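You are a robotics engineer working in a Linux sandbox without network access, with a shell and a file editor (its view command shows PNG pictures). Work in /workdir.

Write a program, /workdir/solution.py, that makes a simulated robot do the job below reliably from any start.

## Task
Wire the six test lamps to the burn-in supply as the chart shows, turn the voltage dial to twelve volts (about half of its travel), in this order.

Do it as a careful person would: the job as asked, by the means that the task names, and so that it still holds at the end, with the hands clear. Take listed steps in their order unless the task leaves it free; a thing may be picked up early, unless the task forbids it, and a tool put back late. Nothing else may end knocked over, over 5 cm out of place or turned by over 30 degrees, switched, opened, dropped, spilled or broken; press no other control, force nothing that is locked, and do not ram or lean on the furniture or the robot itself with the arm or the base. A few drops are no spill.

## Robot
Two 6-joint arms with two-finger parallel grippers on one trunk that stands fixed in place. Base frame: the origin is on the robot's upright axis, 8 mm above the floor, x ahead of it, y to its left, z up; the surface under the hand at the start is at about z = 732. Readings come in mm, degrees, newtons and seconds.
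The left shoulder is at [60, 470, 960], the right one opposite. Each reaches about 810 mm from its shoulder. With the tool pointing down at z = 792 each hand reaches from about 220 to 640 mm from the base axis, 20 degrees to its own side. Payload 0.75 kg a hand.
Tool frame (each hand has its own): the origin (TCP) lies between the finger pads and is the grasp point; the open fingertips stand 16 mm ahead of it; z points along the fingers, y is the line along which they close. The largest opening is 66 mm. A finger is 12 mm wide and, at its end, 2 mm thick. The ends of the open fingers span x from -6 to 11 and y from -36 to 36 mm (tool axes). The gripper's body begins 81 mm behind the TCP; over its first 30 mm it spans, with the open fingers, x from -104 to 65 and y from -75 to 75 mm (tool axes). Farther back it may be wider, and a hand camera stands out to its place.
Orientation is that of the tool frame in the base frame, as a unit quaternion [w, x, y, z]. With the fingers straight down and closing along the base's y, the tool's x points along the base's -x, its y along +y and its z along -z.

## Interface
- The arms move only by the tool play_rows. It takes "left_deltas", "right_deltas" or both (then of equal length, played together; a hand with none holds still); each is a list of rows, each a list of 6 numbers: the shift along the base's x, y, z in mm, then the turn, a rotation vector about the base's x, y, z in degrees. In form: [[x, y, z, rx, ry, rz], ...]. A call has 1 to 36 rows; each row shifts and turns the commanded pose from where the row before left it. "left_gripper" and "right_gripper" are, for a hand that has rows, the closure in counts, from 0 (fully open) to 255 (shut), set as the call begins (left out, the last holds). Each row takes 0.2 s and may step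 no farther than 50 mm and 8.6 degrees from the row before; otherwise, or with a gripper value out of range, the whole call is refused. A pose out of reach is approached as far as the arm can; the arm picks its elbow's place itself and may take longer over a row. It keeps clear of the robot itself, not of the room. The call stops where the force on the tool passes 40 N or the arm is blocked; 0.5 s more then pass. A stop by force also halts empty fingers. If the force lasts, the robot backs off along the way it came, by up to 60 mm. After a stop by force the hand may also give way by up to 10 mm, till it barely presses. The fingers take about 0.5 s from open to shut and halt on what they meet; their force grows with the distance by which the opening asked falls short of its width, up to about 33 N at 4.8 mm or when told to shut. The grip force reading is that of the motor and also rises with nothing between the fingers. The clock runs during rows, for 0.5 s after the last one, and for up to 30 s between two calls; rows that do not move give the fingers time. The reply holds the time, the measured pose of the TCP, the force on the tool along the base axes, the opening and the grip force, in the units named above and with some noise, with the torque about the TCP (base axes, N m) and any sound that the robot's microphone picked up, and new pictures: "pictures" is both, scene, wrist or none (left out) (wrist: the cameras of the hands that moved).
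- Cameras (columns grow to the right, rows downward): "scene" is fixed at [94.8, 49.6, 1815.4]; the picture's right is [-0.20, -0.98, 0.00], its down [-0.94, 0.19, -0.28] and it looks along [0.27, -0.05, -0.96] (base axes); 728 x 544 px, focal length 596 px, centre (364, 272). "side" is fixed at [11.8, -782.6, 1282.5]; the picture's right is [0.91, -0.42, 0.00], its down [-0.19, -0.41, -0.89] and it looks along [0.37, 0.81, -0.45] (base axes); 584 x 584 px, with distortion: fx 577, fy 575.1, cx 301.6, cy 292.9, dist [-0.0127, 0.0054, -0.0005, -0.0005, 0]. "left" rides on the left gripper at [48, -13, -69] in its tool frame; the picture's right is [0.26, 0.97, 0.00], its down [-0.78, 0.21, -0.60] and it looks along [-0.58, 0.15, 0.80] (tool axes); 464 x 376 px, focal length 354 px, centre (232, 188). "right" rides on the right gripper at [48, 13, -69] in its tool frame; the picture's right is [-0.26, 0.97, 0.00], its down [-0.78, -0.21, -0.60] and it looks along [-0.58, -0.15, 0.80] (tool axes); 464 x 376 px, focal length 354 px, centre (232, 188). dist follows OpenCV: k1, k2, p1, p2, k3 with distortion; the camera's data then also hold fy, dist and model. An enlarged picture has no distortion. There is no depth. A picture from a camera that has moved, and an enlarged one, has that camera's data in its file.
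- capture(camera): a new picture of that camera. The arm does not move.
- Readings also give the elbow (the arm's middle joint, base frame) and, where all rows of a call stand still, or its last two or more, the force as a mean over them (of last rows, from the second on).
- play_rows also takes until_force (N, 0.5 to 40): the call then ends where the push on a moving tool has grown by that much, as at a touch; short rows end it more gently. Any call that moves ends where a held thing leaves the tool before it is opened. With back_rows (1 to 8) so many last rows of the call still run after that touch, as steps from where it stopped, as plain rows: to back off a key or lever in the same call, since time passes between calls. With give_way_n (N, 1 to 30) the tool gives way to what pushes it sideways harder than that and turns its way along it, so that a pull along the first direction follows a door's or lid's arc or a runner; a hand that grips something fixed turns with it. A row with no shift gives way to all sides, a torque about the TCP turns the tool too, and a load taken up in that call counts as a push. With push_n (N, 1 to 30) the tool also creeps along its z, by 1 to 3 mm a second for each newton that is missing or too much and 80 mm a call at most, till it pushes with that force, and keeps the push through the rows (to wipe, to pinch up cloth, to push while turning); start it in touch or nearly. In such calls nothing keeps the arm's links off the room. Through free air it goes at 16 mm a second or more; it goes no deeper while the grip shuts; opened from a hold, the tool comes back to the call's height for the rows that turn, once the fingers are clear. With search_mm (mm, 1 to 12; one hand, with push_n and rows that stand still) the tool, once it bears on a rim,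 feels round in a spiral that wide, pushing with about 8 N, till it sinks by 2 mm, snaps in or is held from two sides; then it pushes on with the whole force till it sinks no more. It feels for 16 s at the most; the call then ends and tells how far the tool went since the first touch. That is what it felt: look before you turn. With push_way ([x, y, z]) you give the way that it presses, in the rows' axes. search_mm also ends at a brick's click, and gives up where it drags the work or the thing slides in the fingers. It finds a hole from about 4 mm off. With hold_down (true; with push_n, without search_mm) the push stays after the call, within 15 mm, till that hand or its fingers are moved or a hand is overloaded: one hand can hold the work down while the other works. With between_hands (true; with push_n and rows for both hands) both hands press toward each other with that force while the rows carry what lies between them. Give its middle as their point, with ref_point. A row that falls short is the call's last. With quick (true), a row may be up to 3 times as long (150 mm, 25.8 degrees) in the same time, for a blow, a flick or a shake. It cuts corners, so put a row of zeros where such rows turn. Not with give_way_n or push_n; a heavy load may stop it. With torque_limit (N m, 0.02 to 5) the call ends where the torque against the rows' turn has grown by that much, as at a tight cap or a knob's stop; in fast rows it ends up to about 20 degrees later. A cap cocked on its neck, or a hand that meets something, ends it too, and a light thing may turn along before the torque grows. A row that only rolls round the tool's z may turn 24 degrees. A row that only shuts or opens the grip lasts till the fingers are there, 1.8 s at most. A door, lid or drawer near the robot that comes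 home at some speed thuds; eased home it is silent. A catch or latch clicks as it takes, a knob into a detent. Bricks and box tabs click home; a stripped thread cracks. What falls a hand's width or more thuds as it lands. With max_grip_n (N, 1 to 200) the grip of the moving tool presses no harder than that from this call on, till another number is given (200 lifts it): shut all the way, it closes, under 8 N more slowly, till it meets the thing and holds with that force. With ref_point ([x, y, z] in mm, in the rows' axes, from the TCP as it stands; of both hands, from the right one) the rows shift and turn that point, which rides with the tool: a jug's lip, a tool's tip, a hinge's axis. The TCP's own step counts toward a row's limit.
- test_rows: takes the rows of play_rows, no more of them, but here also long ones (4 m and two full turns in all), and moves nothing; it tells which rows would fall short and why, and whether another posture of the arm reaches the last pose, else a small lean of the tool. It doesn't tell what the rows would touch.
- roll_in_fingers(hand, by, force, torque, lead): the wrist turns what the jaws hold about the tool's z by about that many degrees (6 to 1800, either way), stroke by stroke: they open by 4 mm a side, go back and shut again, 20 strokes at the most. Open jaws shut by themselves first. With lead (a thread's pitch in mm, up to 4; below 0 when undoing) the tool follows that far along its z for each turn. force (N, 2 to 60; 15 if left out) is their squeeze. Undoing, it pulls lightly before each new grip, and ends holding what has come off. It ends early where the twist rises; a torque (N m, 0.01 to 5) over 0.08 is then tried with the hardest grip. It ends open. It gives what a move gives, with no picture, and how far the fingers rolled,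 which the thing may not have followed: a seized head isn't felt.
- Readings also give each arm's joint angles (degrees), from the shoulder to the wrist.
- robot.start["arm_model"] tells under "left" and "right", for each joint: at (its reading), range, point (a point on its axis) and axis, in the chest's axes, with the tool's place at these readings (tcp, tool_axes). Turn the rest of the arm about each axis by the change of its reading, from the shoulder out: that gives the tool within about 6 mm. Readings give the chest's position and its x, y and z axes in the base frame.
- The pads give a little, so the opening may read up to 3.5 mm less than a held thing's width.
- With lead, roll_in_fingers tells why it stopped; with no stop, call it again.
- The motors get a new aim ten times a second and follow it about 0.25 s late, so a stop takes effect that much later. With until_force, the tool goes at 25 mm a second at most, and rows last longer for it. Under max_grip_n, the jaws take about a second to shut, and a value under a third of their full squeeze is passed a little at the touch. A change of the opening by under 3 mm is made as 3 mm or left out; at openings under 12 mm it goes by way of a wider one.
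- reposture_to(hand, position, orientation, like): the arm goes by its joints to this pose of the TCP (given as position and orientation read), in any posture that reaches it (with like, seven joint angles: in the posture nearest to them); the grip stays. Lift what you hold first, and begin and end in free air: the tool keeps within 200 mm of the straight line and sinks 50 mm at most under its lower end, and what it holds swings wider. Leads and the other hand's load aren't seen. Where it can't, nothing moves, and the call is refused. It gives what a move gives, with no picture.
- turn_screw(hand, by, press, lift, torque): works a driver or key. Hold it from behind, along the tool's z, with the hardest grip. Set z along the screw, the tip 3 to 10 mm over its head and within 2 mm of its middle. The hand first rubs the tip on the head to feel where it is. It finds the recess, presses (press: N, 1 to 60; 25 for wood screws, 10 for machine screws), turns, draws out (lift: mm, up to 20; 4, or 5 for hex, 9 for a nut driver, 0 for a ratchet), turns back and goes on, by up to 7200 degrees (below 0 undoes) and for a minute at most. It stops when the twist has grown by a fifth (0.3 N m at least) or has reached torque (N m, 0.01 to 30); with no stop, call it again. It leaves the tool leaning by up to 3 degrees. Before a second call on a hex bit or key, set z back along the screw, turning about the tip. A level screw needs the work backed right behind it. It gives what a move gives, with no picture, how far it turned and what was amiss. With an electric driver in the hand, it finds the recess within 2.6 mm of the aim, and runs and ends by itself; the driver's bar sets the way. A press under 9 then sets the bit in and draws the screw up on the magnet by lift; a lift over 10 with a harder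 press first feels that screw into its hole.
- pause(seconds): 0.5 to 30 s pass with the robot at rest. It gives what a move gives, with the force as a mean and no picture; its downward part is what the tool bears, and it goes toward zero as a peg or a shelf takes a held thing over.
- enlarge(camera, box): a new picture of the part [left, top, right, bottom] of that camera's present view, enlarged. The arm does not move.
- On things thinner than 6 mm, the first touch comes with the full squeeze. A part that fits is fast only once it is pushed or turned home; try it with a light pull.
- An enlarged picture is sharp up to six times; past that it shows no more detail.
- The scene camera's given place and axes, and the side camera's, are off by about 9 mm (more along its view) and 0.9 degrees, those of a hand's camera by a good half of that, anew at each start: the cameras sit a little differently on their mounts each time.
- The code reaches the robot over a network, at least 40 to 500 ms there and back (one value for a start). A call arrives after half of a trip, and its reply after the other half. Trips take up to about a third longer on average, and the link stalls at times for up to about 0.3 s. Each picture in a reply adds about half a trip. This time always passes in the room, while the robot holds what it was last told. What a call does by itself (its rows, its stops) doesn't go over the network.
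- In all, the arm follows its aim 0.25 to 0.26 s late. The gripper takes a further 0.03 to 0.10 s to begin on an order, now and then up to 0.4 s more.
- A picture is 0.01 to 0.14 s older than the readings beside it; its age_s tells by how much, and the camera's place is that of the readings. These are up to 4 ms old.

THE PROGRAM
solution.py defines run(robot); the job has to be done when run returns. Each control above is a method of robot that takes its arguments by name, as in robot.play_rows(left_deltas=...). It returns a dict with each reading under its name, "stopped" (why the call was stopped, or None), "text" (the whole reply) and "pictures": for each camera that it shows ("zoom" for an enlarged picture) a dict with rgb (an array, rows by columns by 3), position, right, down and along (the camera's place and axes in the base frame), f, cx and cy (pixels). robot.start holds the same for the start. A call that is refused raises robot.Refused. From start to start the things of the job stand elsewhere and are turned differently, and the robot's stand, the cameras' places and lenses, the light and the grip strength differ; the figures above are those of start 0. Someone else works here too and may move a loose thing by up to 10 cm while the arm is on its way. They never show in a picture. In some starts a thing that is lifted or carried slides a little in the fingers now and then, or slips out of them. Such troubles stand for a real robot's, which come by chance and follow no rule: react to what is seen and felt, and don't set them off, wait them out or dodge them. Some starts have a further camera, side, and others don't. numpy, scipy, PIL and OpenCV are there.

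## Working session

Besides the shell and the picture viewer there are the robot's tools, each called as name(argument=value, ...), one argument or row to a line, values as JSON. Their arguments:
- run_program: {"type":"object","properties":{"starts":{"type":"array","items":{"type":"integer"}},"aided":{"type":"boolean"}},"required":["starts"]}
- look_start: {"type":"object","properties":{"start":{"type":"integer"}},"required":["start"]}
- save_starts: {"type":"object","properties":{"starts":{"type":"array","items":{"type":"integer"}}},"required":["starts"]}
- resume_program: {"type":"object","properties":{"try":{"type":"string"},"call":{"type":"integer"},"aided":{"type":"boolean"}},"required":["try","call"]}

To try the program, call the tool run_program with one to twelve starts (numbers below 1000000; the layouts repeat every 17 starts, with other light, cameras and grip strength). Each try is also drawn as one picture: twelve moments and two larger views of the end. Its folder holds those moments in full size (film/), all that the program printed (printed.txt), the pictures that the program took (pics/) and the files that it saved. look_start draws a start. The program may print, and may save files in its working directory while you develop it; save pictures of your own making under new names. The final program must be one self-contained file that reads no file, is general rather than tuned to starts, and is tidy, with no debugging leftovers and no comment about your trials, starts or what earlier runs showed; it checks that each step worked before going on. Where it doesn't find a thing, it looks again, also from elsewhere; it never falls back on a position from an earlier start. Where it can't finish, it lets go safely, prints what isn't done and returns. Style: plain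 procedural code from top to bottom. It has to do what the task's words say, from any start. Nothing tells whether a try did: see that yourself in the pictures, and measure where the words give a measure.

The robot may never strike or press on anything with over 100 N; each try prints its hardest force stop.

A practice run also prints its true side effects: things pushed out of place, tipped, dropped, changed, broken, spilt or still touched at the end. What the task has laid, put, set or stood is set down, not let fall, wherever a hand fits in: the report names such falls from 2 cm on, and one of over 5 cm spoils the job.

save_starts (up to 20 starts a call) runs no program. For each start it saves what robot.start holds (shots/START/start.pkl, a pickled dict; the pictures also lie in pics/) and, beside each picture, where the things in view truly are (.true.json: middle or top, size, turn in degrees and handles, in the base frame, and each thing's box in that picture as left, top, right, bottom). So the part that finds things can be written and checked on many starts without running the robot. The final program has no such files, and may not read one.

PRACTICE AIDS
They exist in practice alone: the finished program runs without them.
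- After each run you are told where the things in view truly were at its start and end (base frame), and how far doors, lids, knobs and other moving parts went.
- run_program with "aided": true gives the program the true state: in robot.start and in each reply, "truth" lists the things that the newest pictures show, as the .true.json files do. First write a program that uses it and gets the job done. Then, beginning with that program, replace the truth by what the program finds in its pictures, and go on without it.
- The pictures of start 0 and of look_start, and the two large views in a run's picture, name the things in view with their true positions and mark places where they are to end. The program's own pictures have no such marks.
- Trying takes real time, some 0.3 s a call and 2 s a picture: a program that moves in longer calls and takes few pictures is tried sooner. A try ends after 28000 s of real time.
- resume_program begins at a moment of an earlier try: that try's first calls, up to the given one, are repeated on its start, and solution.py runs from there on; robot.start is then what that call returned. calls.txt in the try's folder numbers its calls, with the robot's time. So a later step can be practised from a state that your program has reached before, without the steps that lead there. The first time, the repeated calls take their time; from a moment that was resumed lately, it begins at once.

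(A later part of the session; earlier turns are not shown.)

run_program(
  starts=[153,138,139,157,226,159,143,212,145,146,184,152],
)

```text
start 153: the program ran to its end; ended at 1482 s after 693 calls; force stops 0; side effects: none; picture: runs/039_start153/film.png
truly, at the start (base frame, mm): red lead middle [380.0, 93.0, 743.0]; red plug middle [390.0, 344.0, 747.0], turned -145.0 degrees; red plug middle [370.0, -158.0, 747.0], turned -12.0 degrees; yellow lead middle [326.0, -150.0, 744.0]; yellow plug middle [281.0, 96.0, 747.0], turned -7.0 degrees; yellow plug middle [369.0, -397.0, 747.0], turned -101.0 degrees; blue lead middle [432.0, -40.0, 743.0]; blue plug middle [436.0, 212.0, 747.0], turned -75.0 degrees; blue plug middle [426.0, -292.0, 747.0], turned -77.0 degrees; white lead middle [310.0, -115.0, 746.0]; white plug middle [319.0, 133.0, 747.0], turned -84.0 degrees; white plug middle [282.0, -363.0, 747.0], turned 162.0 degrees; green lead middle [335.0, -19.0, 743.0]; green plug middle [284.0, 228.0, 747.0], turned -26.0 degrees; green plug middle [380.0, -266.0, 747.0], turned -69.0 degrees; black lead middle [337.0, -43.0, 744.0]
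truly, at the end (base frame, mm): red lead middle [362.0, 199.0, 759.0]; red plug middle [466.0, 362.0, 785.0], turned 89.0 degrees; red plug middle [462.0, 35.0, 785.0], turned 90.0 degrees; yellow lead middle [357.0, 108.0, 760.0]; yellow plug middle [464.0, 267.0, 785.0], turned -85.0 degrees; yellow plug middle [459.0, -49.0, 785.0], turned 91.0 degrees; blue lead middle [338.0, 146.0, 762.0]; blue plug middle [463.0, 172.0, 785.0], turned -83.0 degrees; blue plug middle [461.0, 77.0, 785.0], turned 153.0 degrees; white lead middle [360.0, -156.0, 761.0]; white plug middle [461.0, -7.0, 785.0], turned 88.0 degrees; white plug middle [457.0, -228.0, 786.0], turned 13.0 degrees; green lead middle [334.0, -205.0, 761.0]; green plug middle [458.0, -133.0, 785.0], turned 1.0 degrees; green plug middle [456.0, -323.0, 785.0], turned 89.0 degrees; black lead middle [355.0, -254.0, 760.0]
The six lamps are wired as the chart shows, and the dial stands at twelve volts.

start 138: the program ran to its end; ended at 1544 s after 694 calls; force stops 1, the hardest at 40 N; side effects: none; picture: runs/039_start138/film.png
truly, at the start (base frame, mm): red lead middle [400.0, 128.0, 740.0]; red plug middle [416.0, 373.0, 743.0], turned 163.0 degrees; red plug middle [367.0, -118.0, 743.0], turned -164.0 degrees; yellow lead middle [287.0, 62.0, 739.0]; yellow plug middle [288.0, 314.0, 743.0], turned -63.0 degrees; yellow plug middle [286.0, -190.0, 743.0], turned -57.0 degrees; blue lead middle [463.0, 4.0, 739.0]; blue plug middle [477.0, 255.0, 743.0], turned -75.0 degrees; blue plug middle [448.0, -248.0, 743.0], turned -75.0 degrees; white lead middle [397.0, -74.0, 740.0]; white plug middle [361.0, 171.0, 743.0], turned -72.0 degrees; white plug middle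 [394.0, -325.0, 743.0], turned 54.0 degrees; green lead middle [410.0, 75.0, 739.0]; green plug middle [372.0, 320.0, 743.0], turned -46.0 degrees; green plug middle [429.0, -174.0, 743.0], turned -86.0 degrees; black lead middle [352.0, 39.0, 739.0]
truly, at the end (base frame, mm): red lead middle [386.0, 245.0, 755.0]; red plug middle [491.0, 408.0, 782.0], turned -134.0 degrees; red plug middle [485.0, 81.0, 781.0], turned 162.0 degrees; yellow lead middle [380.0, 155.0, 760.0]; yellow plug middle [490.0, 313.0, 781.0], turned -14.0 degrees; yellow plug middle [483.0, -2.0, 781.0], turned 94.0 degrees; blue lead middle [368.0, 207.0, 756.0]; blue plug middle [487.0, 219.0, 781.0], turned -19.0 degrees; blue plug middle [485.0, 123.0, 781.0], turned 168.0 degrees; white lead middle [369.0, -94.0, 755.0]; white plug middle [484.0, 39.0, 781.0], turned 87.0 degrees; white plug middle [479.0, -182.0, 782.0], turned 60.0 degrees; green lead middle [368.0, -214.0, 757.0]; green plug middle [482.0, -87.0, 781.0], turned -34.0 degrees; green plug middle [477.0, -277.0, 782.0], turned -94.0 degrees; black lead middle [375.0, -206.0, 759.0]
The six lamps are wired as the chart shows, and the dial stands at twelve volts.

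start 139: the program ran to its end; ended at 1181 s after 654 calls; force stops 0; side effects: none; picture: runs/039_start139/film.png
truly, at the start (base frame, mm): red lead middle [403.0, 102.0, 739.0]; red plug middle [465.0, 337.0, 742.0], turned -178.0 degrees; red plug middle [358.0, -131.0, 744.0], turned 11.0 degrees; yellow lead middle [256.0, -38.0, 739.0]; yellow plug middle [281.0, 213.0, 742.0], turned -69.0 degrees; yellow plug middle [230.0, -288.0, 742.0], turned -62.0 degrees; blue lead middle [437.0, -6.0, 739.0]; blue plug middle [466.0, 244.0, 742.0], turned -114.0 degrees; blue plug middle [408.0, -256.0, 742.0], turned -84.0 degrees; white lead middle [346.0, -184.0, 739.0]; white plug middle [317.0, 66.0, 743.0], turned -86.0 degrees; white plug middle [373.0, -434.0, 742.0], turned -20.0 degrees; green lead middle [385.0, 3.0, 740.0]; green plug middle [407.0, 253.0, 742.0], turned -28.0 degrees; green plug middle [360.0, -247.0, 742.0], turned -90.0 degrees; black lead middle [329.0, -16.0, 739.0]
truly, at the end (base frame, mm): red lead middle [377.0, 226.0, 755.0]; red plug middle [496.0, 377.0, 781.0], turned -116.0 degrees; red plug middle [459.0, 52.0, 781.0], turned -143.0 degrees; yellow lead middle [363.0, 134.0, 756.0]; yellow plug middle [486.0, 282.0, 781.0], turned -87.0 degrees; yellow plug middle [450.0, -31.0, 781.0], turned 88.0 degrees; blue lead middle [341.0, 149.0, 757.0]; blue plug middle [475.0, 188.0, 781.0], turned -48.0 degrees; blue plug middle [464.0, 94.0, 781.0], turned -176.0 degrees; white lead middle [320.0, -87.0, 757.0]; white plug middle [454.0, 10.0, 781.0], turned 87.0 degrees; white plug middle [429.0, -209.0, 781.0], turned 12.0 degrees; green lead middle [304.0, -202.0, 756.0]; green plug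 middle [440.0, -115.0, 781.0], turned 15.0 degrees; green plug middle [417.0, -304.0, 781.0], turned 87.0 degrees; black lead middle [325.0, -226.0, 755.0]
The six lamps are wired as the chart shows, and the dial stands at twelve volts.

start 157: the program ran to its end; ended at 1211 s after 667 calls; force stops 0; side effects: none; picture: runs/039_start157/film.png
truly, at the start (base frame, mm): red lead middle [306.0, 64.0, 747.0]; red plug middle [275.0, 313.0, 751.0], turned -78.0 degrees; red plug middle [336.0, -185.0, 751.0], turned -58.0 degrees; yellow lead middle [256.0, -132.0, 747.0]; yellow plug middle [234.0, 119.0, 751.0], turned -58.0 degrees; yellow plug middle [278.0, -382.0, 751.0], turned -52.0 degrees; blue lead middle [390.0, -29.0, 748.0]; blue plug middle [412.0, 222.0, 751.0], turned -91.0 degrees; blue plug middle [368.0, -280.0, 751.0], turned -95.0 degrees; white lead middle [351.0, -101.0, 748.0]; white plug middle [273.0, 131.0, 751.0], turned -80.0 degrees; white plug middle [401.0, -344.0, 751.0], turned 9.0 degrees; green lead middle [368.0, 119.0, 748.0]; green plug middle [350.0, 370.0, 751.0], turned -77.0 degrees; green plug middle [387.0, -131.0, 752.0], turned -85.0 degrees; black lead middle [276.0, -2.0, 747.0]
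truly, at the end (base frame, mm): red lead middle [333.0, 246.0, 764.0]; red plug middle [431.0, 411.0, 790.0], turned 94.0 degrees; red plug middle [437.0, 85.0, 790.0], turned 136.0 degrees; yellow lead middle [331.0, 154.0, 765.0]; yellow plug middle [433.0, 316.0, 790.0], turned 91.0 degrees; yellow plug middle [439.0, 1.0, 790.0], turned 94.0 degrees; blue lead middle [306.0, 165.0, 766.0]; blue plug middle [434.0, 221.0, 790.0], turned 140.0 degrees; blue plug middle [435.0, 126.0, 790.0], turned -111.0 degrees; white lead middle [317.0, -71.0, 765.0]; white plug middle [437.0, 42.0, 790.0], turned 90.0 degrees; white plug middle [442.0, -178.0, 790.0], turned -77.0 degrees; green lead middle [316.0, -188.0, 764.0]; green plug middle [440.0, -84.0, 789.0], turned 8.0 degrees; green plug middle [443.0, -273.0, 790.0], turned -98.0 degrees; black lead middle [340.0, -209.0, 764.0]
The six lamps are wired as the chart shows, and the dial stands at twelve volts.

start 226: the program ran to its end; ended at 1339 s after 702 calls; force stops 1, the hardest at 52 N; side effects: none; picture: runs/039_start226/film.png
truly, at the start (base frame, mm): red lead middle [328.0, 139.0, 735.0]; red plug middle [336.0, 390.0, 738.0], turned -47.0 degrees; red plug middle [315.0, -113.0, 738.0], turned -102.0 degrees; yellow lead middle [222.0, 18.0, 734.0]; yellow plug middle [259.0, 267.0, 738.0], turned -72.0 degrees; yellow plug middle [184.0, -231.0, 738.0], turned -65.0 degrees; blue lead middle [399.0, 25.0, 734.0]; blue plug middle [425.0, 271.0, 738.0], turned -68.0 degrees; blue plug middle [366.0, -220.0, 738.0], turned -128.0 degrees; white lead middle [267.0, -32.0, 734.0]; white plug middle [289.0, 219.0, 738.0], turned -89.0 degrees; white plug middle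 [244.0, -283.0, 738.0], turned -56.0 degrees; green lead middle [388.0, 75.0, 735.0]; green plug middle [411.0, 324.0, 738.0], turned -113.0 degrees; green plug middle [404.0, -172.0, 738.0], turned -57.0 degrees; black lead middle [313.0, 42.0, 735.0]
truly, at the end (base frame, mm): red lead middle [344.0, 271.0, 753.0]; red plug middle [461.0, 423.0, 776.0], turned 84.0 degrees; red plug middle [427.0, 98.0, 776.0], turned 84.0 degrees; yellow lead middle [331.0, 184.0, 749.0]; yellow plug middle [450.0, 329.0, 776.0], turned 84.0 degrees; yellow plug middle [418.0, 15.0, 776.0], turned 131.0 degrees; blue lead middle [307.0, 196.0, 753.0]; blue plug middle [441.0, 234.0, 776.0], turned -125.0 degrees; blue plug middle [431.0, 140.0, 776.0], turned 147.0 degrees; white lead middle [289.0, -43.0, 752.0]; white plug middle [422.0, 56.0, 776.0], turned -12.0 degrees; white plug middle [399.0, -164.0, 777.0], turned -4.0 degrees; green lead middle [274.0, -158.0, 753.0]; green plug middle [409.0, -69.0, 776.0], turned 64.0 degrees; green plug middle [388.0, -258.0, 777.0], turned -3.0 degrees; black lead middle [294.0, -186.0, 750.0]
The six lamps are wired as the chart shows, and the dial stands at twelve volts.

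start 159: the program ran to its end; ended at 1219 s after 633 calls; force stops 1, the hardest at 40 N; side effects: none; picture: runs/039_start159/film.png
truly, at the start (base frame, mm): red lead middle [353.0, 161.0, 735.0]; red plug middle [383.0, 411.0, 739.0], turned -113.0 degrees; red plug middle [322.0, -89.0, 739.0], turned -58.0 degrees; yellow lead middle [228.0, -70.0, 735.0]; yellow plug middle [244.0, 181.0, 739.0], turned -67.0 degrees; yellow plug middle [212.0, -322.0, 739.0], turned -60.0 degrees; blue lead middle [399.0, 23.0, 735.0]; blue plug middle [415.0, 275.0, 739.0], turned -77.0 degrees; blue plug middle [384.0, -228.0, 739.0], turned -79.0 degrees; white lead middle [251.0, -7.0, 735.0]; white plug middle [277.0, 244.0, 739.0], turned -93.0 degrees; white plug middle [225.0, -257.0, 739.0], turned -58.0 degrees; green lead middle [361.0, 66.0, 735.0]; green plug middle [383.0, 317.0, 739.0], turned -128.0 degrees; green plug middle [338.0, -185.0, 739.0], turned -49.0 degrees; black lead middle [289.0, -58.0, 735.0]
truly, at the end (base frame, mm): red lead middle [336.0, 265.0, 751.0]; red plug middle [451.0, 419.0, 777.0], turned 87.0 degrees; red plug middle [423.0, 93.0, 777.0], turned 94.0 degrees; yellow lead middle [324.0, 174.0, 752.0]; yellow plug middle [443.0, 324.0, 777.0], turned 91.0 degrees; yellow plug middle [415.0, 10.0, 777.0], turned 89.0 degrees; blue lead middle [300.0, 189.0, 753.0]; blue plug middle [434.0, 230.0, 777.0], turned -136.0 degrees; blue plug middle [425.0, 135.0, 777.0], turned -158.0 degrees; white lead middle [287.0, -51.0, 753.0]; white plug middle [419.0, 51.0, 777.0], turned -23.0 degrees; white plug middle [400.0, -169.0, 777.0], turned -91.0 degrees; green lead middle [274.0, -167.0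, 753.0]; green plug middle [408.0, -74.0, 777.0], turned -76.0 degrees; green plug middle [391.0, -263.0, 778.0], turned 79.0 degrees; black lead middle [296.0, -189.0, 752.0]
The six lamps are wired as the chart shows, and the dial stands at twelve volts.

start 143: the program ran to its end; ended at 1669 s after 720 calls; force stops 0; side effects: none; picture: runs/039_start143/film.png
truly, at the start (base frame, mm): red lead middle [366.0, 87.0, 742.0]; red plug middle [362.0, 339.0, 746.0], turned -103.0 degrees; red plug middle [371.0, -165.0, 746.0], turned 138.0 degrees; yellow lead middle [277.0, -74.0, 742.0]; yellow plug middle [278.0, 178.0, 746.0], turned -64.0 degrees; yellow plug middle [275.0, -325.0, 746.0], turned -57.0 degrees; blue lead middle [413.0, 18.0, 743.0]; blue plug middle [424.0, 269.0, 746.0], turned -21.0 degrees; blue plug middle [403.0, -234.0, 746.0], turned -79.0 degrees; white lead middle [322.0, -100.0, 742.0]; white plug middle [313.0, 151.0, 746.0], turned -81.0 degrees; white plug middle [331.0, -352.0, 746.0], turned -48.0 degrees; green lead middle [396.0, 109.0, 743.0]; green plug middle [401.0, 361.0, 746.0], turned 56.0 degrees; green plug middle [370.0, -139.0, 757.0], turned 91.0 degrees; black lead middle [345.0, 4.0, 742.0]
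truly, at the end (base frame, mm): red lead middle [359.0, 264.0, 759.0]; red plug middle [454.0, 433.0, 785.0], turned 92.0 degrees; red plug middle [466.0, 106.0, 785.0], turned -118.0 degrees; yellow lead middle [357.0, 173.0, 764.0]; yellow plug middle [457.0, 338.0, 785.0], turned 100.0 degrees; yellow plug middle [468.0, 22.0, 785.0], turned 142.0 degrees; blue lead middle [342.0, 225.0, 760.0]; blue plug middle [460.0, 243.0, 785.0], turned -5.0 degrees; blue plug middle [464.0, 148.0, 784.0], turned -148.0 degrees; white lead middle [349.0, -53.0, 761.0]; white plug middle [467.0, 64.0, 785.0], turned -36.0 degrees; white plug middle [475.0, -157.0, 785.0], turned 125.0 degrees; green lead middle [350.0, -168.0, 760.0]; green plug middle [471.0, -62.0, 785.0], turned 53.0 degrees; green plug middle [478.0, -252.0, 785.0], turned -78.0 degrees; black lead middle [374.0, -188.0, 759.0]
truly, parts that move: voltage dial turns from 0 (shut) to 120 (open) degrees: 0 at the start, 0 to 0 on the way, 0 at the end
The six lamps are wired as the chart shows, and the dial stands at twelve volts.

start 212: the program ran to its end; ended at 1710 s after 727 calls; force stops 0; side effects: none; picture: runs/039_start212/film.png
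truly, at the start (base frame, mm): red lead middle [401.0, 124.0, 753.0]; red plug middle [374.0, 372.0, 755.0], turned -123.0 degrees; red plug middle [425.0, -125.0, 768.0], turned 2.0 degrees; yellow lead middle [284.0, 24.0, 751.0]; yellow plug middle [279.0, 276.0, 755.0], turned -62.0 degrees; yellow plug middle [290.0, -228.0, 755.0], turned -55.0 degrees; blue lead middle [468.0, 51.0, 751.0]; blue plug middle [470.0, 303.0, 755.0], turned -74.0 degrees; blue plug middle [465.0, -201.0, 755.0], turned -76.0 degrees; white lead middle [320.0, 51.0, 751.0]; white plug middle [308.0, 302.0, 755.0], turned -81.0 degrees; white plug middle [333.0, -201.0, 755.0], turned -48.0 degrees; green lead middle [420.0, 136.0, 751.0]; green plug middle [422.0, 388.0, 755.0], turned -90.0 degrees; green plug middle [417.0, -115.0, 755.0], turned 10.0 degrees; black lead middle [401.0, -17.0, 753.0]
truly, at the end (base frame, mm): red lead middle [381.0, 304.0, 768.0]; red plug middle [478.0, 472.0, 793.0], turned 93.0 degrees; red plug middle [485.0, 145.0, 793.0], turned -155.0 degrees; yellow lead middle [380.0, 219.0, 766.0]; yellow plug middle [480.0, 377.0, 793.0], turned 89.0 degrees; yellow plug middle [487.0, 61.0, 793.0], turned 149.0 degrees; blue lead middle [354.0, 226.0, 769.0]; blue plug middle [482.0, 282.0, 793.0], turned 4.0 degrees; blue plug middle [484.0, 187.0, 793.0], turned -173.0 degrees; white lead middle [366.0, -12.0, 769.0]; white plug middle [486.0, 103.0, 793.0], turned 10.0 degrees; white plug middle [491.0, -118.0, 793.0], turned -133.0 degrees; green lead middle [366.0, -128.0, 768.0]; green plug middle [488.0, -23.0, 793.0], turned 85.0 degrees; green plug middle [493.0, -213.0, 793.0], turned -163.0 degrees; black lead middle [389.0, -149.0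, 767.0]
The six lamps are wired as the chart shows, and the dial stands at twelve volts.

start 145: the program ran to its end; ended at 1130 s after 615 calls; force stops 0; side effects: none; picture: runs/039_start145/film.png
truly, at the start (base frame, mm): red lead middle [324.0, 14.0, 747.0]; red plug middle [323.0, 265.0, 751.0], turned -104.0 degrees; red plug middle [326.0, -238.0, 751.0], turned -47.0 degrees; yellow lead middle [241.0, -51.0, 747.0]; yellow plug middle [256.0, 200.0, 751.0], turned -67.0 degrees; yellow plug middle [226.0, -302.0, 751.0], turned -60.0 degrees; blue lead middle [421.0, 10.0, 747.0]; blue plug middle [428.0, 262.0, 751.0], turned -75.0 degrees; blue plug middle [414.0, -242.0, 751.0], turned -77.0 degrees; white lead middle [277.0, -155.0, 747.0]; white plug middle [306.0, 95.0, 751.0], turned -104.0 degrees; white plug middle [257.0, -406.0, 751.0], turned 67.0 degrees; green lead middle [375.0, 49.0, 747.0]; green plug middle [368.0, 301.0, 751.0], turned -83.0 degrees; green plug middle [381.0, -203.0, 751.0], turned -50.0 degrees; black lead middle [296.0, -76.0, 747.0]
truly, at the end (base frame, mm): red lead middle [337.0, 192.0, 763.0]; red plug middle [442.0, 352.0, 789.0], turned 85.0 degrees; red plug middle [435.0, 26.0, 789.0], turned -141.0 degrees; yellow lead middle [331.0, 100.0, 765.0]; yellow plug middle [439.0, 257.0, 789.0], turned -21.0 degrees; yellow plug middle [433.0, -58.0, 789.0], turned -96.0 degrees; blue lead middle [308.0, 112.0, 765.0]; blue plug middle [438.0, 163.0, 789.0], turned -83.0 degrees; blue plug middle [436.0, 68.0, 789.0], turned -115.0 degrees; white lead middle [309.0, -127.0, 764.0]; white plug middle [434.0, -17.0, 789.0], turned 87.0 degrees; white plug middle [428.0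, -237.0, 789.0], turned -73.0 degrees; green lead middle [303.0, -242.0, 765.0]; green plug middle [431.0, -142.0, 789.0], turned -23.0 degrees; green plug middle [425.0, -332.0, 789.0], turned 85.0 degrees; black lead middle [325.0, -263.0, 764.0]
The six lamps are wired as the chart shows, and the dial stands at twelve volts.

start 146: the program ran to its end; ended at 1546 s after 752 calls; force stops 0; side effects: none; picture: runs/039_start146/film.png
truly, at the start (base frame, mm): red lead middle [436.0, 204.0, 752.0]; red plug middle [480.0, 451.0, 756.0], turned -101.0 degrees; red plug middle [393.0, -43.0, 756.0], turned -77.0 degrees; yellow lead middle [317.0, -48.0, 753.0]; yellow plug middle [288.0, 202.0, 756.0], turned 6.0 degrees; yellow plug middle [350.0, -296.0, 756.0], turned -100.0 degrees; blue lead middle [447.0, 60.0, 752.0]; blue plug middle [472.0, 311.0, 756.0], turned -175.0 degrees; blue plug middle [423.0, -190.0, 756.0], turned -82.0 degrees; white lead middle [337.0, 163.0, 753.0]; white plug middle [352.0, 414.0, 756.0], turned 84.0 degrees; white plug middle [339.0, -88.0, 756.0], turned -81.0 degrees; green lead middle [448.0, 170.0, 754.0]; green plug middle [434.0, 414.0, 756.0], turned -19.0 degrees; green plug middle [411.0, -60.0, 756.0], turned -133.0 degrees; black lead middle [331.0, 45.0, 752.0]
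truly, at the end (base frame, mm): red lead middle [393.0, 326.0, 769.0]; red plug middle [497.0, 490.0, 795.0], turned -123.0 degrees; red plug middle [491.0, 163.0, 795.0], turned -103.0 degrees; yellow lead middle [385.0, 237.0, 772.0]; yellow plug middle [494.0, 395.0, 795.0], turned -20.0 degrees; yellow plug middle [488.0, 79.0, 794.0], turned -180.0 degrees; blue lead middle [375.0, 292.0, 769.0]; blue plug middle [493.0, 300.0, 794.0], turned -27.0 degrees; blue plug middle [491.0, 205.0, 794.0], turned 121.0 degrees; white lead middle [381.0, -20.0, 772.0]; white plug middle [490.0, 121.0, 795.0], turned -27.0 degrees; white plug middle [486.0, -100.0, 795.0], turned -146.0 degrees; green lead middle [368.0, -125.0, 770.0]; green plug middle [488.0, -5.0, 795.0], turned 87.0 degrees; green plug middle [484.0, -195.0, 795.0], turned -97.0 degrees; black lead middle [382.0, -119.0, 771.0]
The six lamps are wired as the chart shows, and the dial stands at twelve volts.

start 184: the program ran to its end; ended at 1378 s after 678 calls; force stops 0; side effects: none; picture: runs/039_start184/film.png
truly, at the start (base frame, mm): red lead middle [359.0, 158.0, 752.0]; red plug middle [341.0, 409.0, 756.0], turned -101.0 degrees; red plug middle [377.0, -94.0, 756.0], turned -44.0 degrees; yellow lead middle [318.0, -23.0, 753.0]; yellow plug middle [275.0, 223.0, 756.0], turned 19.0 degrees; yellow plug middle [346.0, -272.0, 756.0], turned -128.0 degrees; blue lead middle [416.0, 42.0, 752.0]; blue plug middle [428.0, 288.0, 756.0], turned -114.0 degrees; blue plug middle [402.0, -206.0, 756.0], turned -64.0 degrees; white lead middle [299.0, 9.0, 752.0]; white plug middle [304.0, 253.0, 756.0], turned -118.0 degrees; white plug middle [291.0, -239.0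, 756.0], turned -49.0 degrees; green lead middle [416.0, 110.0, 753.0]; green plug middle [380.0, 359.0, 756.0], turned -170.0 degrees; green plug middle [462.0, -137.0, 756.0], turned 46.0 degrees; black lead middle [330.0, 92.0, 752.0]
truly, at the end (base frame, mm): red lead middle [343.0, 335.0, 768.0]; red plug middle [434.0, 503.0, 794.0], turned 0.0 degrees; red plug middle [455.0, 177.0, 794.0], turned -174.0 degrees; yellow lead middle [344.0, 243.0, 769.0]; yellow plug middle [439.0, 408.0, 794.0], turned 91.0 degrees; yellow plug middle [459.0, 93.0, 794.0], turned -120.0 degrees; blue lead middle [321.0, 251.0, 770.0]; blue plug middle [445.0, 314.0, 794.0], turned -31.0 degrees; blue plug middle [452.0, 219.0, 794.0], turned 170.0 degrees; white lead middle [342.0, 14.0, 770.0]; white plug middle [457.0, 135.0, 794.0], turned -28.0 degrees; white plug middle [471.0, -86.0, 794.0], turned -84.0 degrees; green lead middle [347.0, -100.0, 769.0]; green plug middle [465.0, 9.0, 794.0], turned 91.0 degrees; green plug middle [478.0, -180.0, 794.0], turned -127.0 degrees; black lead middle [372.0, -121.0, 768.0]
The six lamps are wired as the chart shows, and the dial stands at twelve volts.

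start 152: the program did not end by itself; ended at 12553 s after 5543 calls; force stops 0; side effects: bi black lead a on the floor; bi black lead b on the floor; bi blue lead a is still touched; picture: runs/039_start152/film.png
truly, at the start (base frame, mm): red lead middle [417.0, 72.0, 734.0]; red plug middle [404.0, 317.0, 737.0], turned -130.0 degrees; red plug middle [419.0, -174.0, 737.0], turned -95.0 degrees; yellow lead middle [371.0, -91.0, 733.0]; yellow plug middle [316.0, 153.0, 737.0], turned 73.0 degrees; yellow plug middle [411.0, -338.0, 737.0], turned -65.0 degrees; blue lead middle [473.0, 59.0, 733.0]; blue plug middle [464.0, 311.0, 737.0], turned -71.0 degrees; blue plug middle [482.0, -193.0, 737.0], turned -73.0 degrees; white lead middle [335.0, -9.0, 734.0]; white plug middle [330.0, 242.0, 737.0], turned 11.0 degrees; white plug middle [346.0, -259.0, 737.0], turned -105.0 degrees; green lead middle [441.0, 69.0, 733.0]; green plug middle [432.0, 320.0, 737.0], turned -68.0 degrees; green plug middle [449.0, -183.0, 737.0], turned -52.0 degrees; black lead middle [417.0, -24.0, 733.0]
truly, at the end (base frame, mm): red lead middle [394.0, 253.0, 750.0]; red plug middle [490.0, 419.0, 775.0], turned 90.0 degrees; red plug middle [501.0, 93.0, 775.0], turned -155.0 degrees; yellow lead middle [394.0, 161.0, 750.0]; yellow plug middle [492.0, 324.0, 775.0], turned -3.0 degrees; yellow plug middle [503.0, 9.0, 775.0], turned 95.0 degrees; blue lead middle [350.0, 185.0, 747.0]; blue plug middle [457.0, 236.0, 772.0], turned -129.0 degrees; blue plug middle [499.0, 134.0, 775.0], turned -178.0 degrees; white lead middle [383.0, -68.0, 751.0]; white plug middle [502.0, 51.0, 775.0], turned 90.0 degrees; white plug middle [508.0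, -170.0, 775.0], turned -160.0 degrees; green lead middle [385.0, -180.0, 750.0]; green plug middle [506.0, -75.0, 775.0], turned 82.0 degrees; green plug middle [512.0, -265.0, 775.0], turned 12.0 degrees; black lead middle [223.0, -14.0, 54.0]
```

```bash
cd /workdir && cat endcheck.py && python endcheck.py 039; ls runs/039_start152 runs/039_start143; cat runs/039_start152/printed.txt | head; ls runs/039_start152/pics | wc -l; grep -rl "parts that move" runs/*/ 2>/dev/null | head
```

```text
import sys,glob,json,cv2,numpy as np
from lib import *
rows=[]
for d in sorted(glob.glob(f'runs/{sys.argv[1]}_start*')):
    num=lambda f:int(f.split('/')[-1].split('_')[0])
    zs=sorted(glob.glob(d+'/pics/*_zoom.png'),key=num)[-4:]
    sc=sorted(glob.glob(d+'/pics/*_scene.png'),key=num)[-1]
    def V(f):
        j=json.load(open(f[:-3]+'json'));j['rgb']=cv2.imread(f)[...,::-1];return make_view(j,reported_pose(j))
    s,x,y,yaw=find_supply(V(sc));B=frame((x,y,USUAL_HEIGHT),spin(2,yaw))
    G=transform(B,grid(np.arange(12,-62,-.75),np.arange(430,-430,-.75),[45])).reshape(99,-1,3);im=np.zeros(G.shape,np.uint8)
    for f in [sc]+zs[1:]:
        t=V(f);u=project(t,G);m=sample(t.clear,u)>.99;im[m]=sample(t.rgb,u)[m]
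    t=V(zs[0]);D=transform(B,DIAL+grid(np.linspace(40,-40,99),np.linspace(50,-50,124),[0])).reshape(99,-1,3)
    im=np.hstack([im,sample(t.rgb,project(t,D))]).copy();cv2.putText(im,d.split('start')[1],(2,92),0,.5,(255,255,255),1)
    rows.append(im)
cv2.imwrite('v/end.png',np.vstack(rows)[...,::-1])
runs/039_start143:
calls.txt
film
film.png
pics
printed.txt
solution.py

runs/039_start152:
calls.txt
film
film.png
pics
printed.txt
solution.py
4036
```

View /workdir/v/end.png

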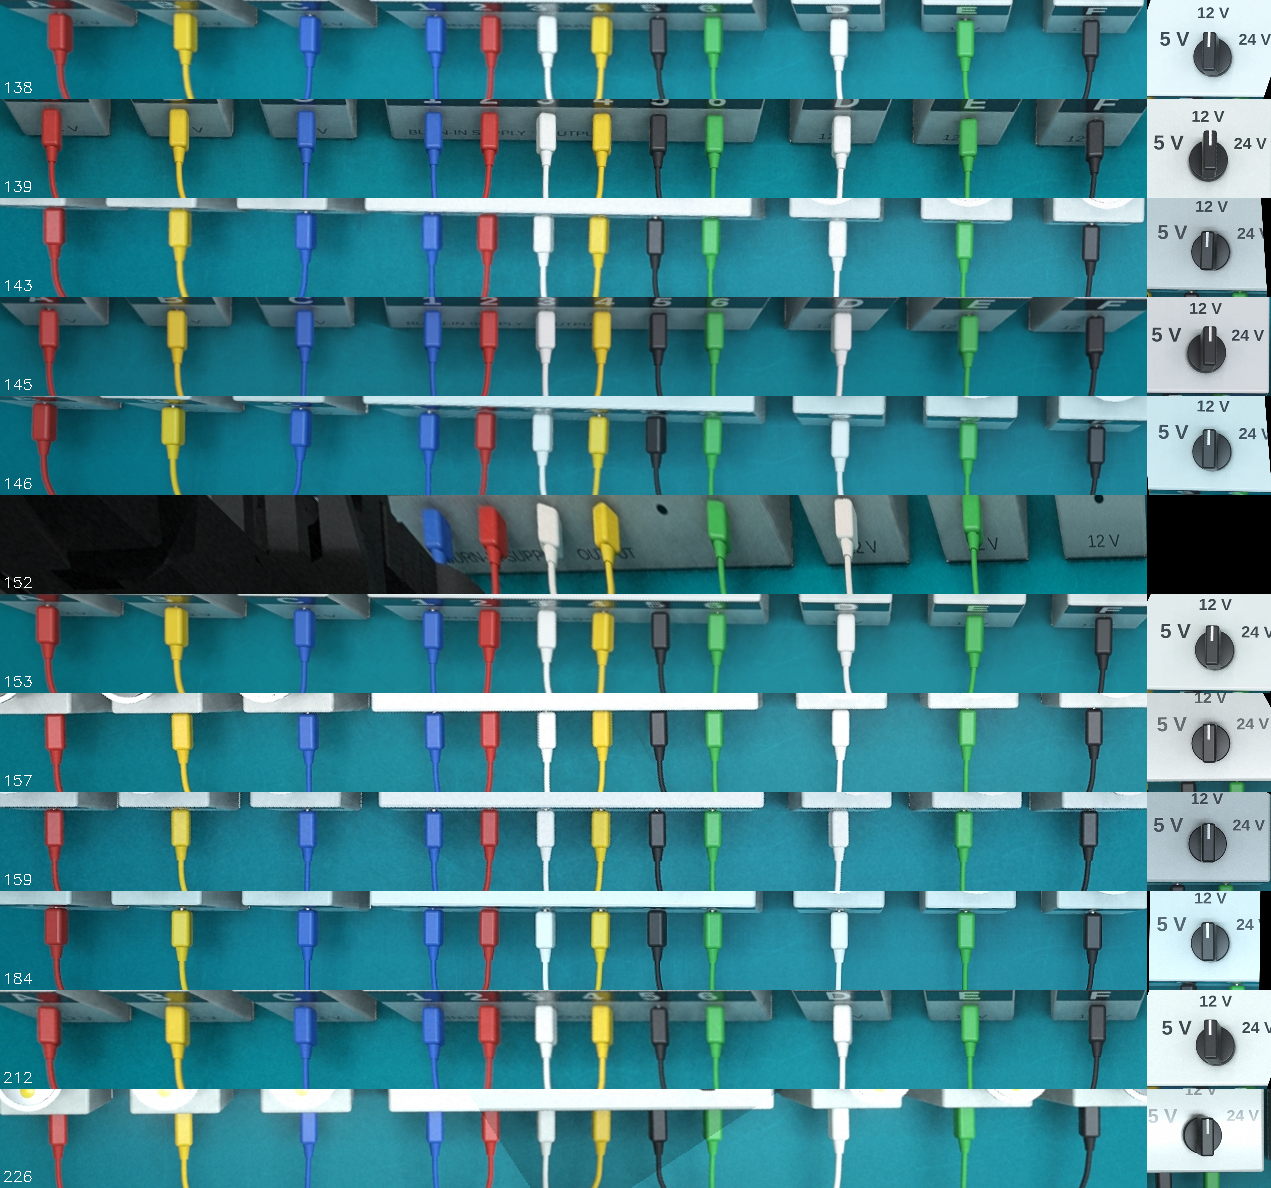

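View /workdir/runs/039_start143/film.png

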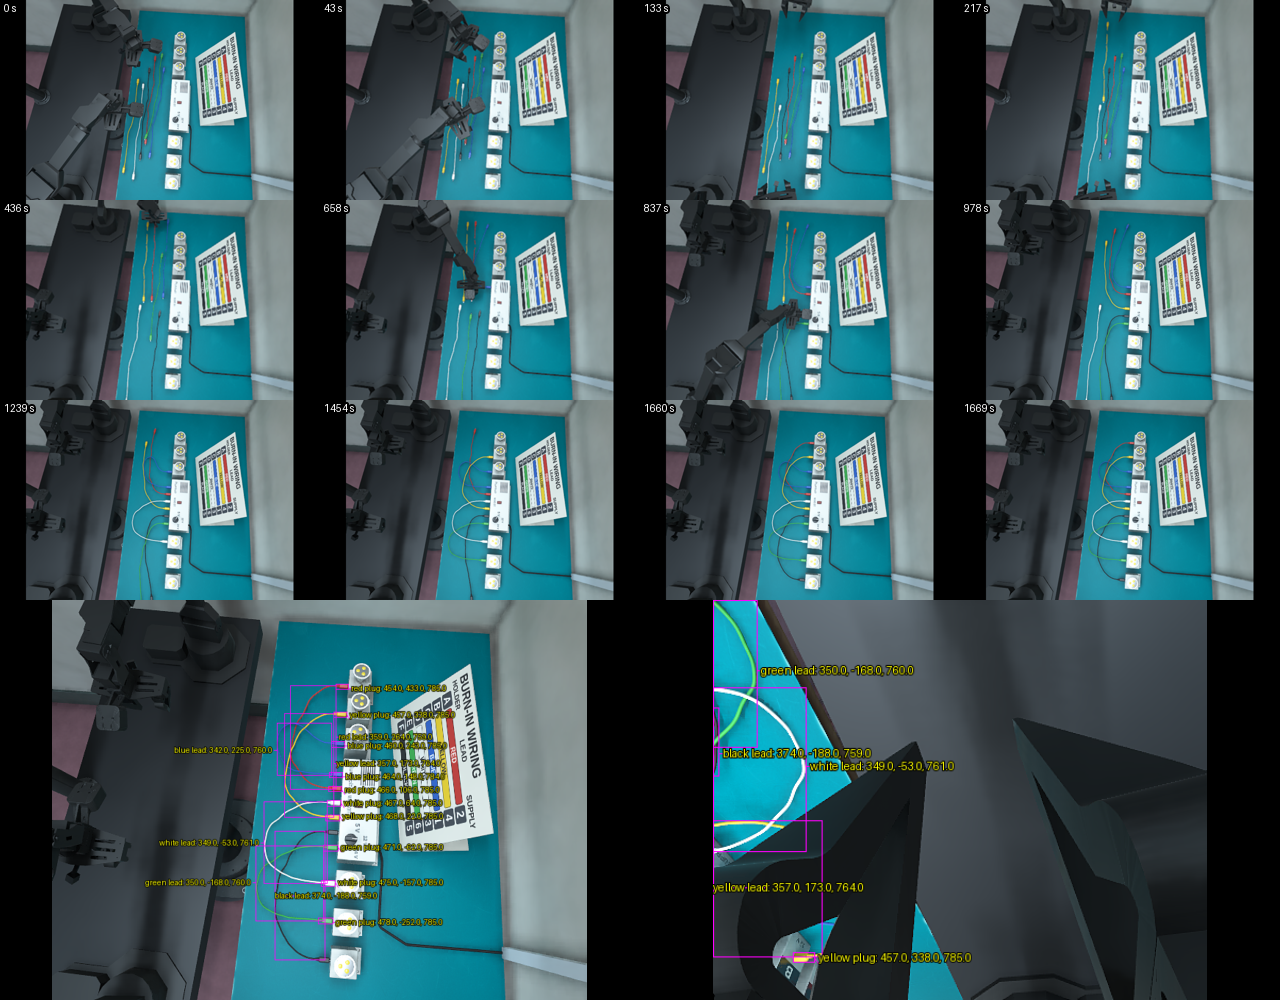

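```bash
cd /workdir && cat src/h_dial.py src/z_run.py; cat seq.py; ls runs/039_start143/pics | tail -40 | tr '\n' ' '; tail -45 runs/039_start143/calls.txt | cut -c1-160
```

```text
# ---------------------------------------------------------------- the dial

# The middle of the top of the dial's bar. Its white stripe points along x at twelve volts.
DIAL = np.array([31.6, -87., 108.])
DIAL_OPENING, DIAL_TOLERANCE = 28., 3.5


def pointer_angle(view):
    """Degrees by which the dial's stripe points left of twelve volts, or None if it does not show."""
    image = blurred(view.rgb[..., 1], .8)

    def brightness(trials, along, across):
        poses = frame(DIAL + trials * [1, 1, 0], spin(2, np.radians(trials[:, 2])))
        return sample(image, project(view, transform(poses, grid(along, across, [0])))).mean(1)

    stripe, best = np.arange(3.5, 14, .75), np.zeros(3)
    for shifts, angles, tail in ((np.arange(-7, 7.1, .7), np.arange(-75, 76, 5), .5),
                                 (np.arange(-3, 3.1, .2), np.arange(-15, 15.1, .5), 0)):
        trials = best + grid(shifts, shifts, angles)
        scores = brightness(trials, stripe, [-1, 1]) - brightness(trials, stripe, [-2.2, 2.2])
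        best = trials[(scores - tail * brightness(trials, range(-13, 2, 2), [-3, 0, 3])).argmax()]
    note('dial', best, scores.max())  #DEV
    return best[2] if scores.max() > 25 else None


def read_dial(job):
    """The dial's angle as the scene camera sees it, or else a hand's camera; None if none of them does."""
    angle = pointer_angle(enlarge(job, "scene", scene_view(job), DIAL + grid([-45, 45], [-45, 45], [0])))
    for arm in job.arms:
        lookout = plan_look(job, arm, DIAL, 0, 65, 180) if angle is None else None
        if lookout is not None and not move(job, arm, lookout, opening=66):
            angle = pointer_angle(hand_view(job, arm))
            park(job, [arm])
    return angle


def plan_twist(job, angle):
    """The easiest way to turn the dial from this angle to twelve volts: its cost, the arm and the tool's poses.

    The fingers may tilt along the bar as they turn it, to keep within reach and clear of the lamps.
    """
    tilts = np.arange(0, 61, 3)
    bars = frame(DIAL - 6 * Z, spin(2, np.radians(np.linspace(angle, 0, int(abs(angle) / 8) + 2))))
    plans = []
    for arm in job.arms:
        for roll in range(-30, 31, 10):
            poses = bars[:, None] @ frame(rotation=spin(0, np.radians(roll))) @ grip_pose(tilts, 2.)
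            costs = strain(job, arm, poses, DIAL_OPENING) + .1 * tilts + .2 * abs(roll)
            plans.append((costs.min(1).max(), arm, poses[np.arange(len(bars)), costs.argmin(1)]))
    return min(plans, key=lambda plan: plan[0])


def twist_dial(job, arm, poses):
    """Takes the dial by its bar and turns it along these poses."""
    above = shifted(poses[0], 42 * Z)
    if not move(job, arm, shifted(above, 25 * Z - 70 * X), above, opening=DIAL_OPENING):
        move(job, arm, shifted(poses[0], 16 * Z), step=8)
        move(job, arm, poses[0], step=6)
        settle(job, arm, poses[0], tolerance=2, tries=2)
        set_opening(job, arm, 0)
        note('  bar', arm.width, difference(poses[0], tool_pose(job, arm)) * D6)  #DEV
        if 7 < arm.width < 16 and not move(job, arm, *poses[1:]):
            settle(job, arm, poses[-1], tolerance=2, tries=1)
        note('  turned', arm.width, difference(poses[-1], tool_pose(job, arm)) * D6, arm.force, job.sounds)  #DEV
        nudge(job, arm, -arm.lead)
        set_opening(job, arm, DIAL_OPENING)
    move(job, arm, shifted(tool_pose(job, arm), 50 * Z), shifted(tool_pose(job, arm), 60 * Z - 90 * X), step=20)


def set_dial(job):
    """Turns the dial till it is seen to stand at twelve volts; tells whether it does."""
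    for turns_left in range(6, -1, -1):
        angle = read_dial(job)
        if angle is not None and abs(angle) < DIAL_TOLERANCE:
            return True
        if angle is not None and turns_left:
            cost, arm, poses = plan_twist(job, angle)
            if np.isfinite(cost):
                twist_dial(job, arm, poses)
    return False


# ---------------------------------------------------------------- the job

def run(robot):
    """Takes the steps in order, each only if the one before it is seen to have worked."""
    robot = Counted(robot)  #DEV
    job = make_job(robot)
    steps = [(locate_rig, "finding the supply"), (read_chart, "reading the chart"),
             (wire_lamps, "wiring the lamps"), (set_dial, "setting the dial to twelve volts"),
             (wire_lamps, "making sure that the lamps are still wired")]
    try:
        while steps and steps[0][0](job):
            steps.pop(0)
    except robot.Refused as refusal:
        print("A move was refused:", refusal)
        for arm in job.arms:
            let_go(job, arm)
    park(job, job.arms)
    print(''.join(job.wired), sum(job.setbacks.values()), job.sounds.replace('snap', ''))  #DEV
    if steps:
        print("Not done:", ", ".join(words for _, words in steps))
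        print("Sockets without their plug:", " ".join(name for name in SOCKET_Y if name not in job.wired) or "none")
    else:
        print("The six lamps are wired as the chart shows, and the dial stands at twelve volts.")
import sys,glob,json,cv2,numpy as np
from lib import *
d='runs/'+sys.argv[1];lo,hi=int(sys.argv[2]),int(sys.argv[3]);step=float(sys.argv[4]) if len(sys.argv)>4 else 2
num=lambda f:int(f.split('/')[-1].split('_')[0])
def V(f):
    j=json.load(open(f[:-3]+'json'));j['rgb']=cv2.imread(f)[...,::-1];return make_view(j,reported_pose(j))
scs=sorted(glob.glob(d+'/pics/*_scene.png'),key=num);zs={num(f):f for f in glob.glob(d+'/pics/*_zoom.png')}
s,x,y,yaw=find_supply(V(scs[1]));B=frame((x,y,USUAL_HEIGHT),spin(2,yaw));rows=[]
xs=np.arange(15,-255,-step)
for k,sc in list(enumerate(scs[3:]))[lo:hi]:
    G=transform(B,grid(xs,np.arange(620,-620,-step),[8])).reshape(len(xs),-1,3);im=np.zeros(G.shape,np.uint8)
    for f in [sc]+[zs[num(sc)+i] for i in (3,2,1) if num(sc)+i in zs]:
        t=V(f);u=project(t,G);m=sample(t.clear,u)>.99;im[m]=sample(t.rgb,u)[m]
    cv2.putText(im,f'{k}:{num(sc)}',(2,len(xs)-6),0,.5,(255,255,255),1);rows.append(im)
rows+=[0*im]*(len(rows)%2)
cv2.imwrite('v/seq.png',np.vstack([np.hstack(rows[i:i+2]) for i in range(0,len(rows),2)])[...,::-1]);print(len(scs)-3)
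711_zoom.json 711_zoom.png 713_left.json 713_left.png 714_right.json 714_right.png 717_right.json 717_right.png 719_right.json 719_right.png 728_right.json 728_right.png 729_left.json 729_left.png 730_zoom.json 730_zoom.png 747_scene.json 747_scene.png 748_zoom.json 748_zoom.png 749_zoom.json 749_zoom.png 750_zoom.json 750_zoom.png 752_scene.json 752_scene.png 753_zoom.json 753_zoom.png 763_scene.json 763_scene.png 764_zoom.json 764_zoom.png 766_scene.json 766_scene.png 767_zoom.json 767_zoom.png 768_zoom.json 768_zoom.png 769_zoom.json 769_zoom.png 676 1591.7 s play_rows
677 1595.6 s play_rows
678 1596.0 s capture
679 1596.6 s capture
680 1597.1 s enlarge
681 1598.9 s play_rows
682 1600.4 s play_rows
683 1601.9 s play_rows
684 1603.5 s play_rows
685 1604.9 s play_rows
686 1606.6 s play_rows
687 1608.4 s play_rows
688 1610.1 s play_rows
689 1611.8 s play_rows
690 1613.5 s play_rows
691 1615.1 s play_rows
692 1616.8 s play_rows
693 1618.1 s play_rows
694 1620.0 s play_rows
695 1622.3 s play_rows
696 1626.8 s play_rows
697 1627.2 s capture
698 1627.8 s enlarge
699 1628.3 s enlarge
700 1628.9 s enlarge
701 1633.0 s play_rows
702 1633.3 s capture
703 1633.8 s enlarge
704 1638.8 s play_rows
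705 1640.5 s play_rows
706 1642.3 s play_rows
707 1644.2 s play_rows
708 1648.7 s play_rows
709 1649.9 s play_rows
710 1651.8 s play_rows
711 1654.6 s play_rows
712 1659.2 s play_rows
713 1659.7 s capture
714 1660.3 s enlarge
715 1662.4 s play_rows
716 1662.8 s capture
717 1663.3 s enlarge
718 1663.8 s enlarge
719 1664.3 s enlarge
720 1668.4 s play_rows
```

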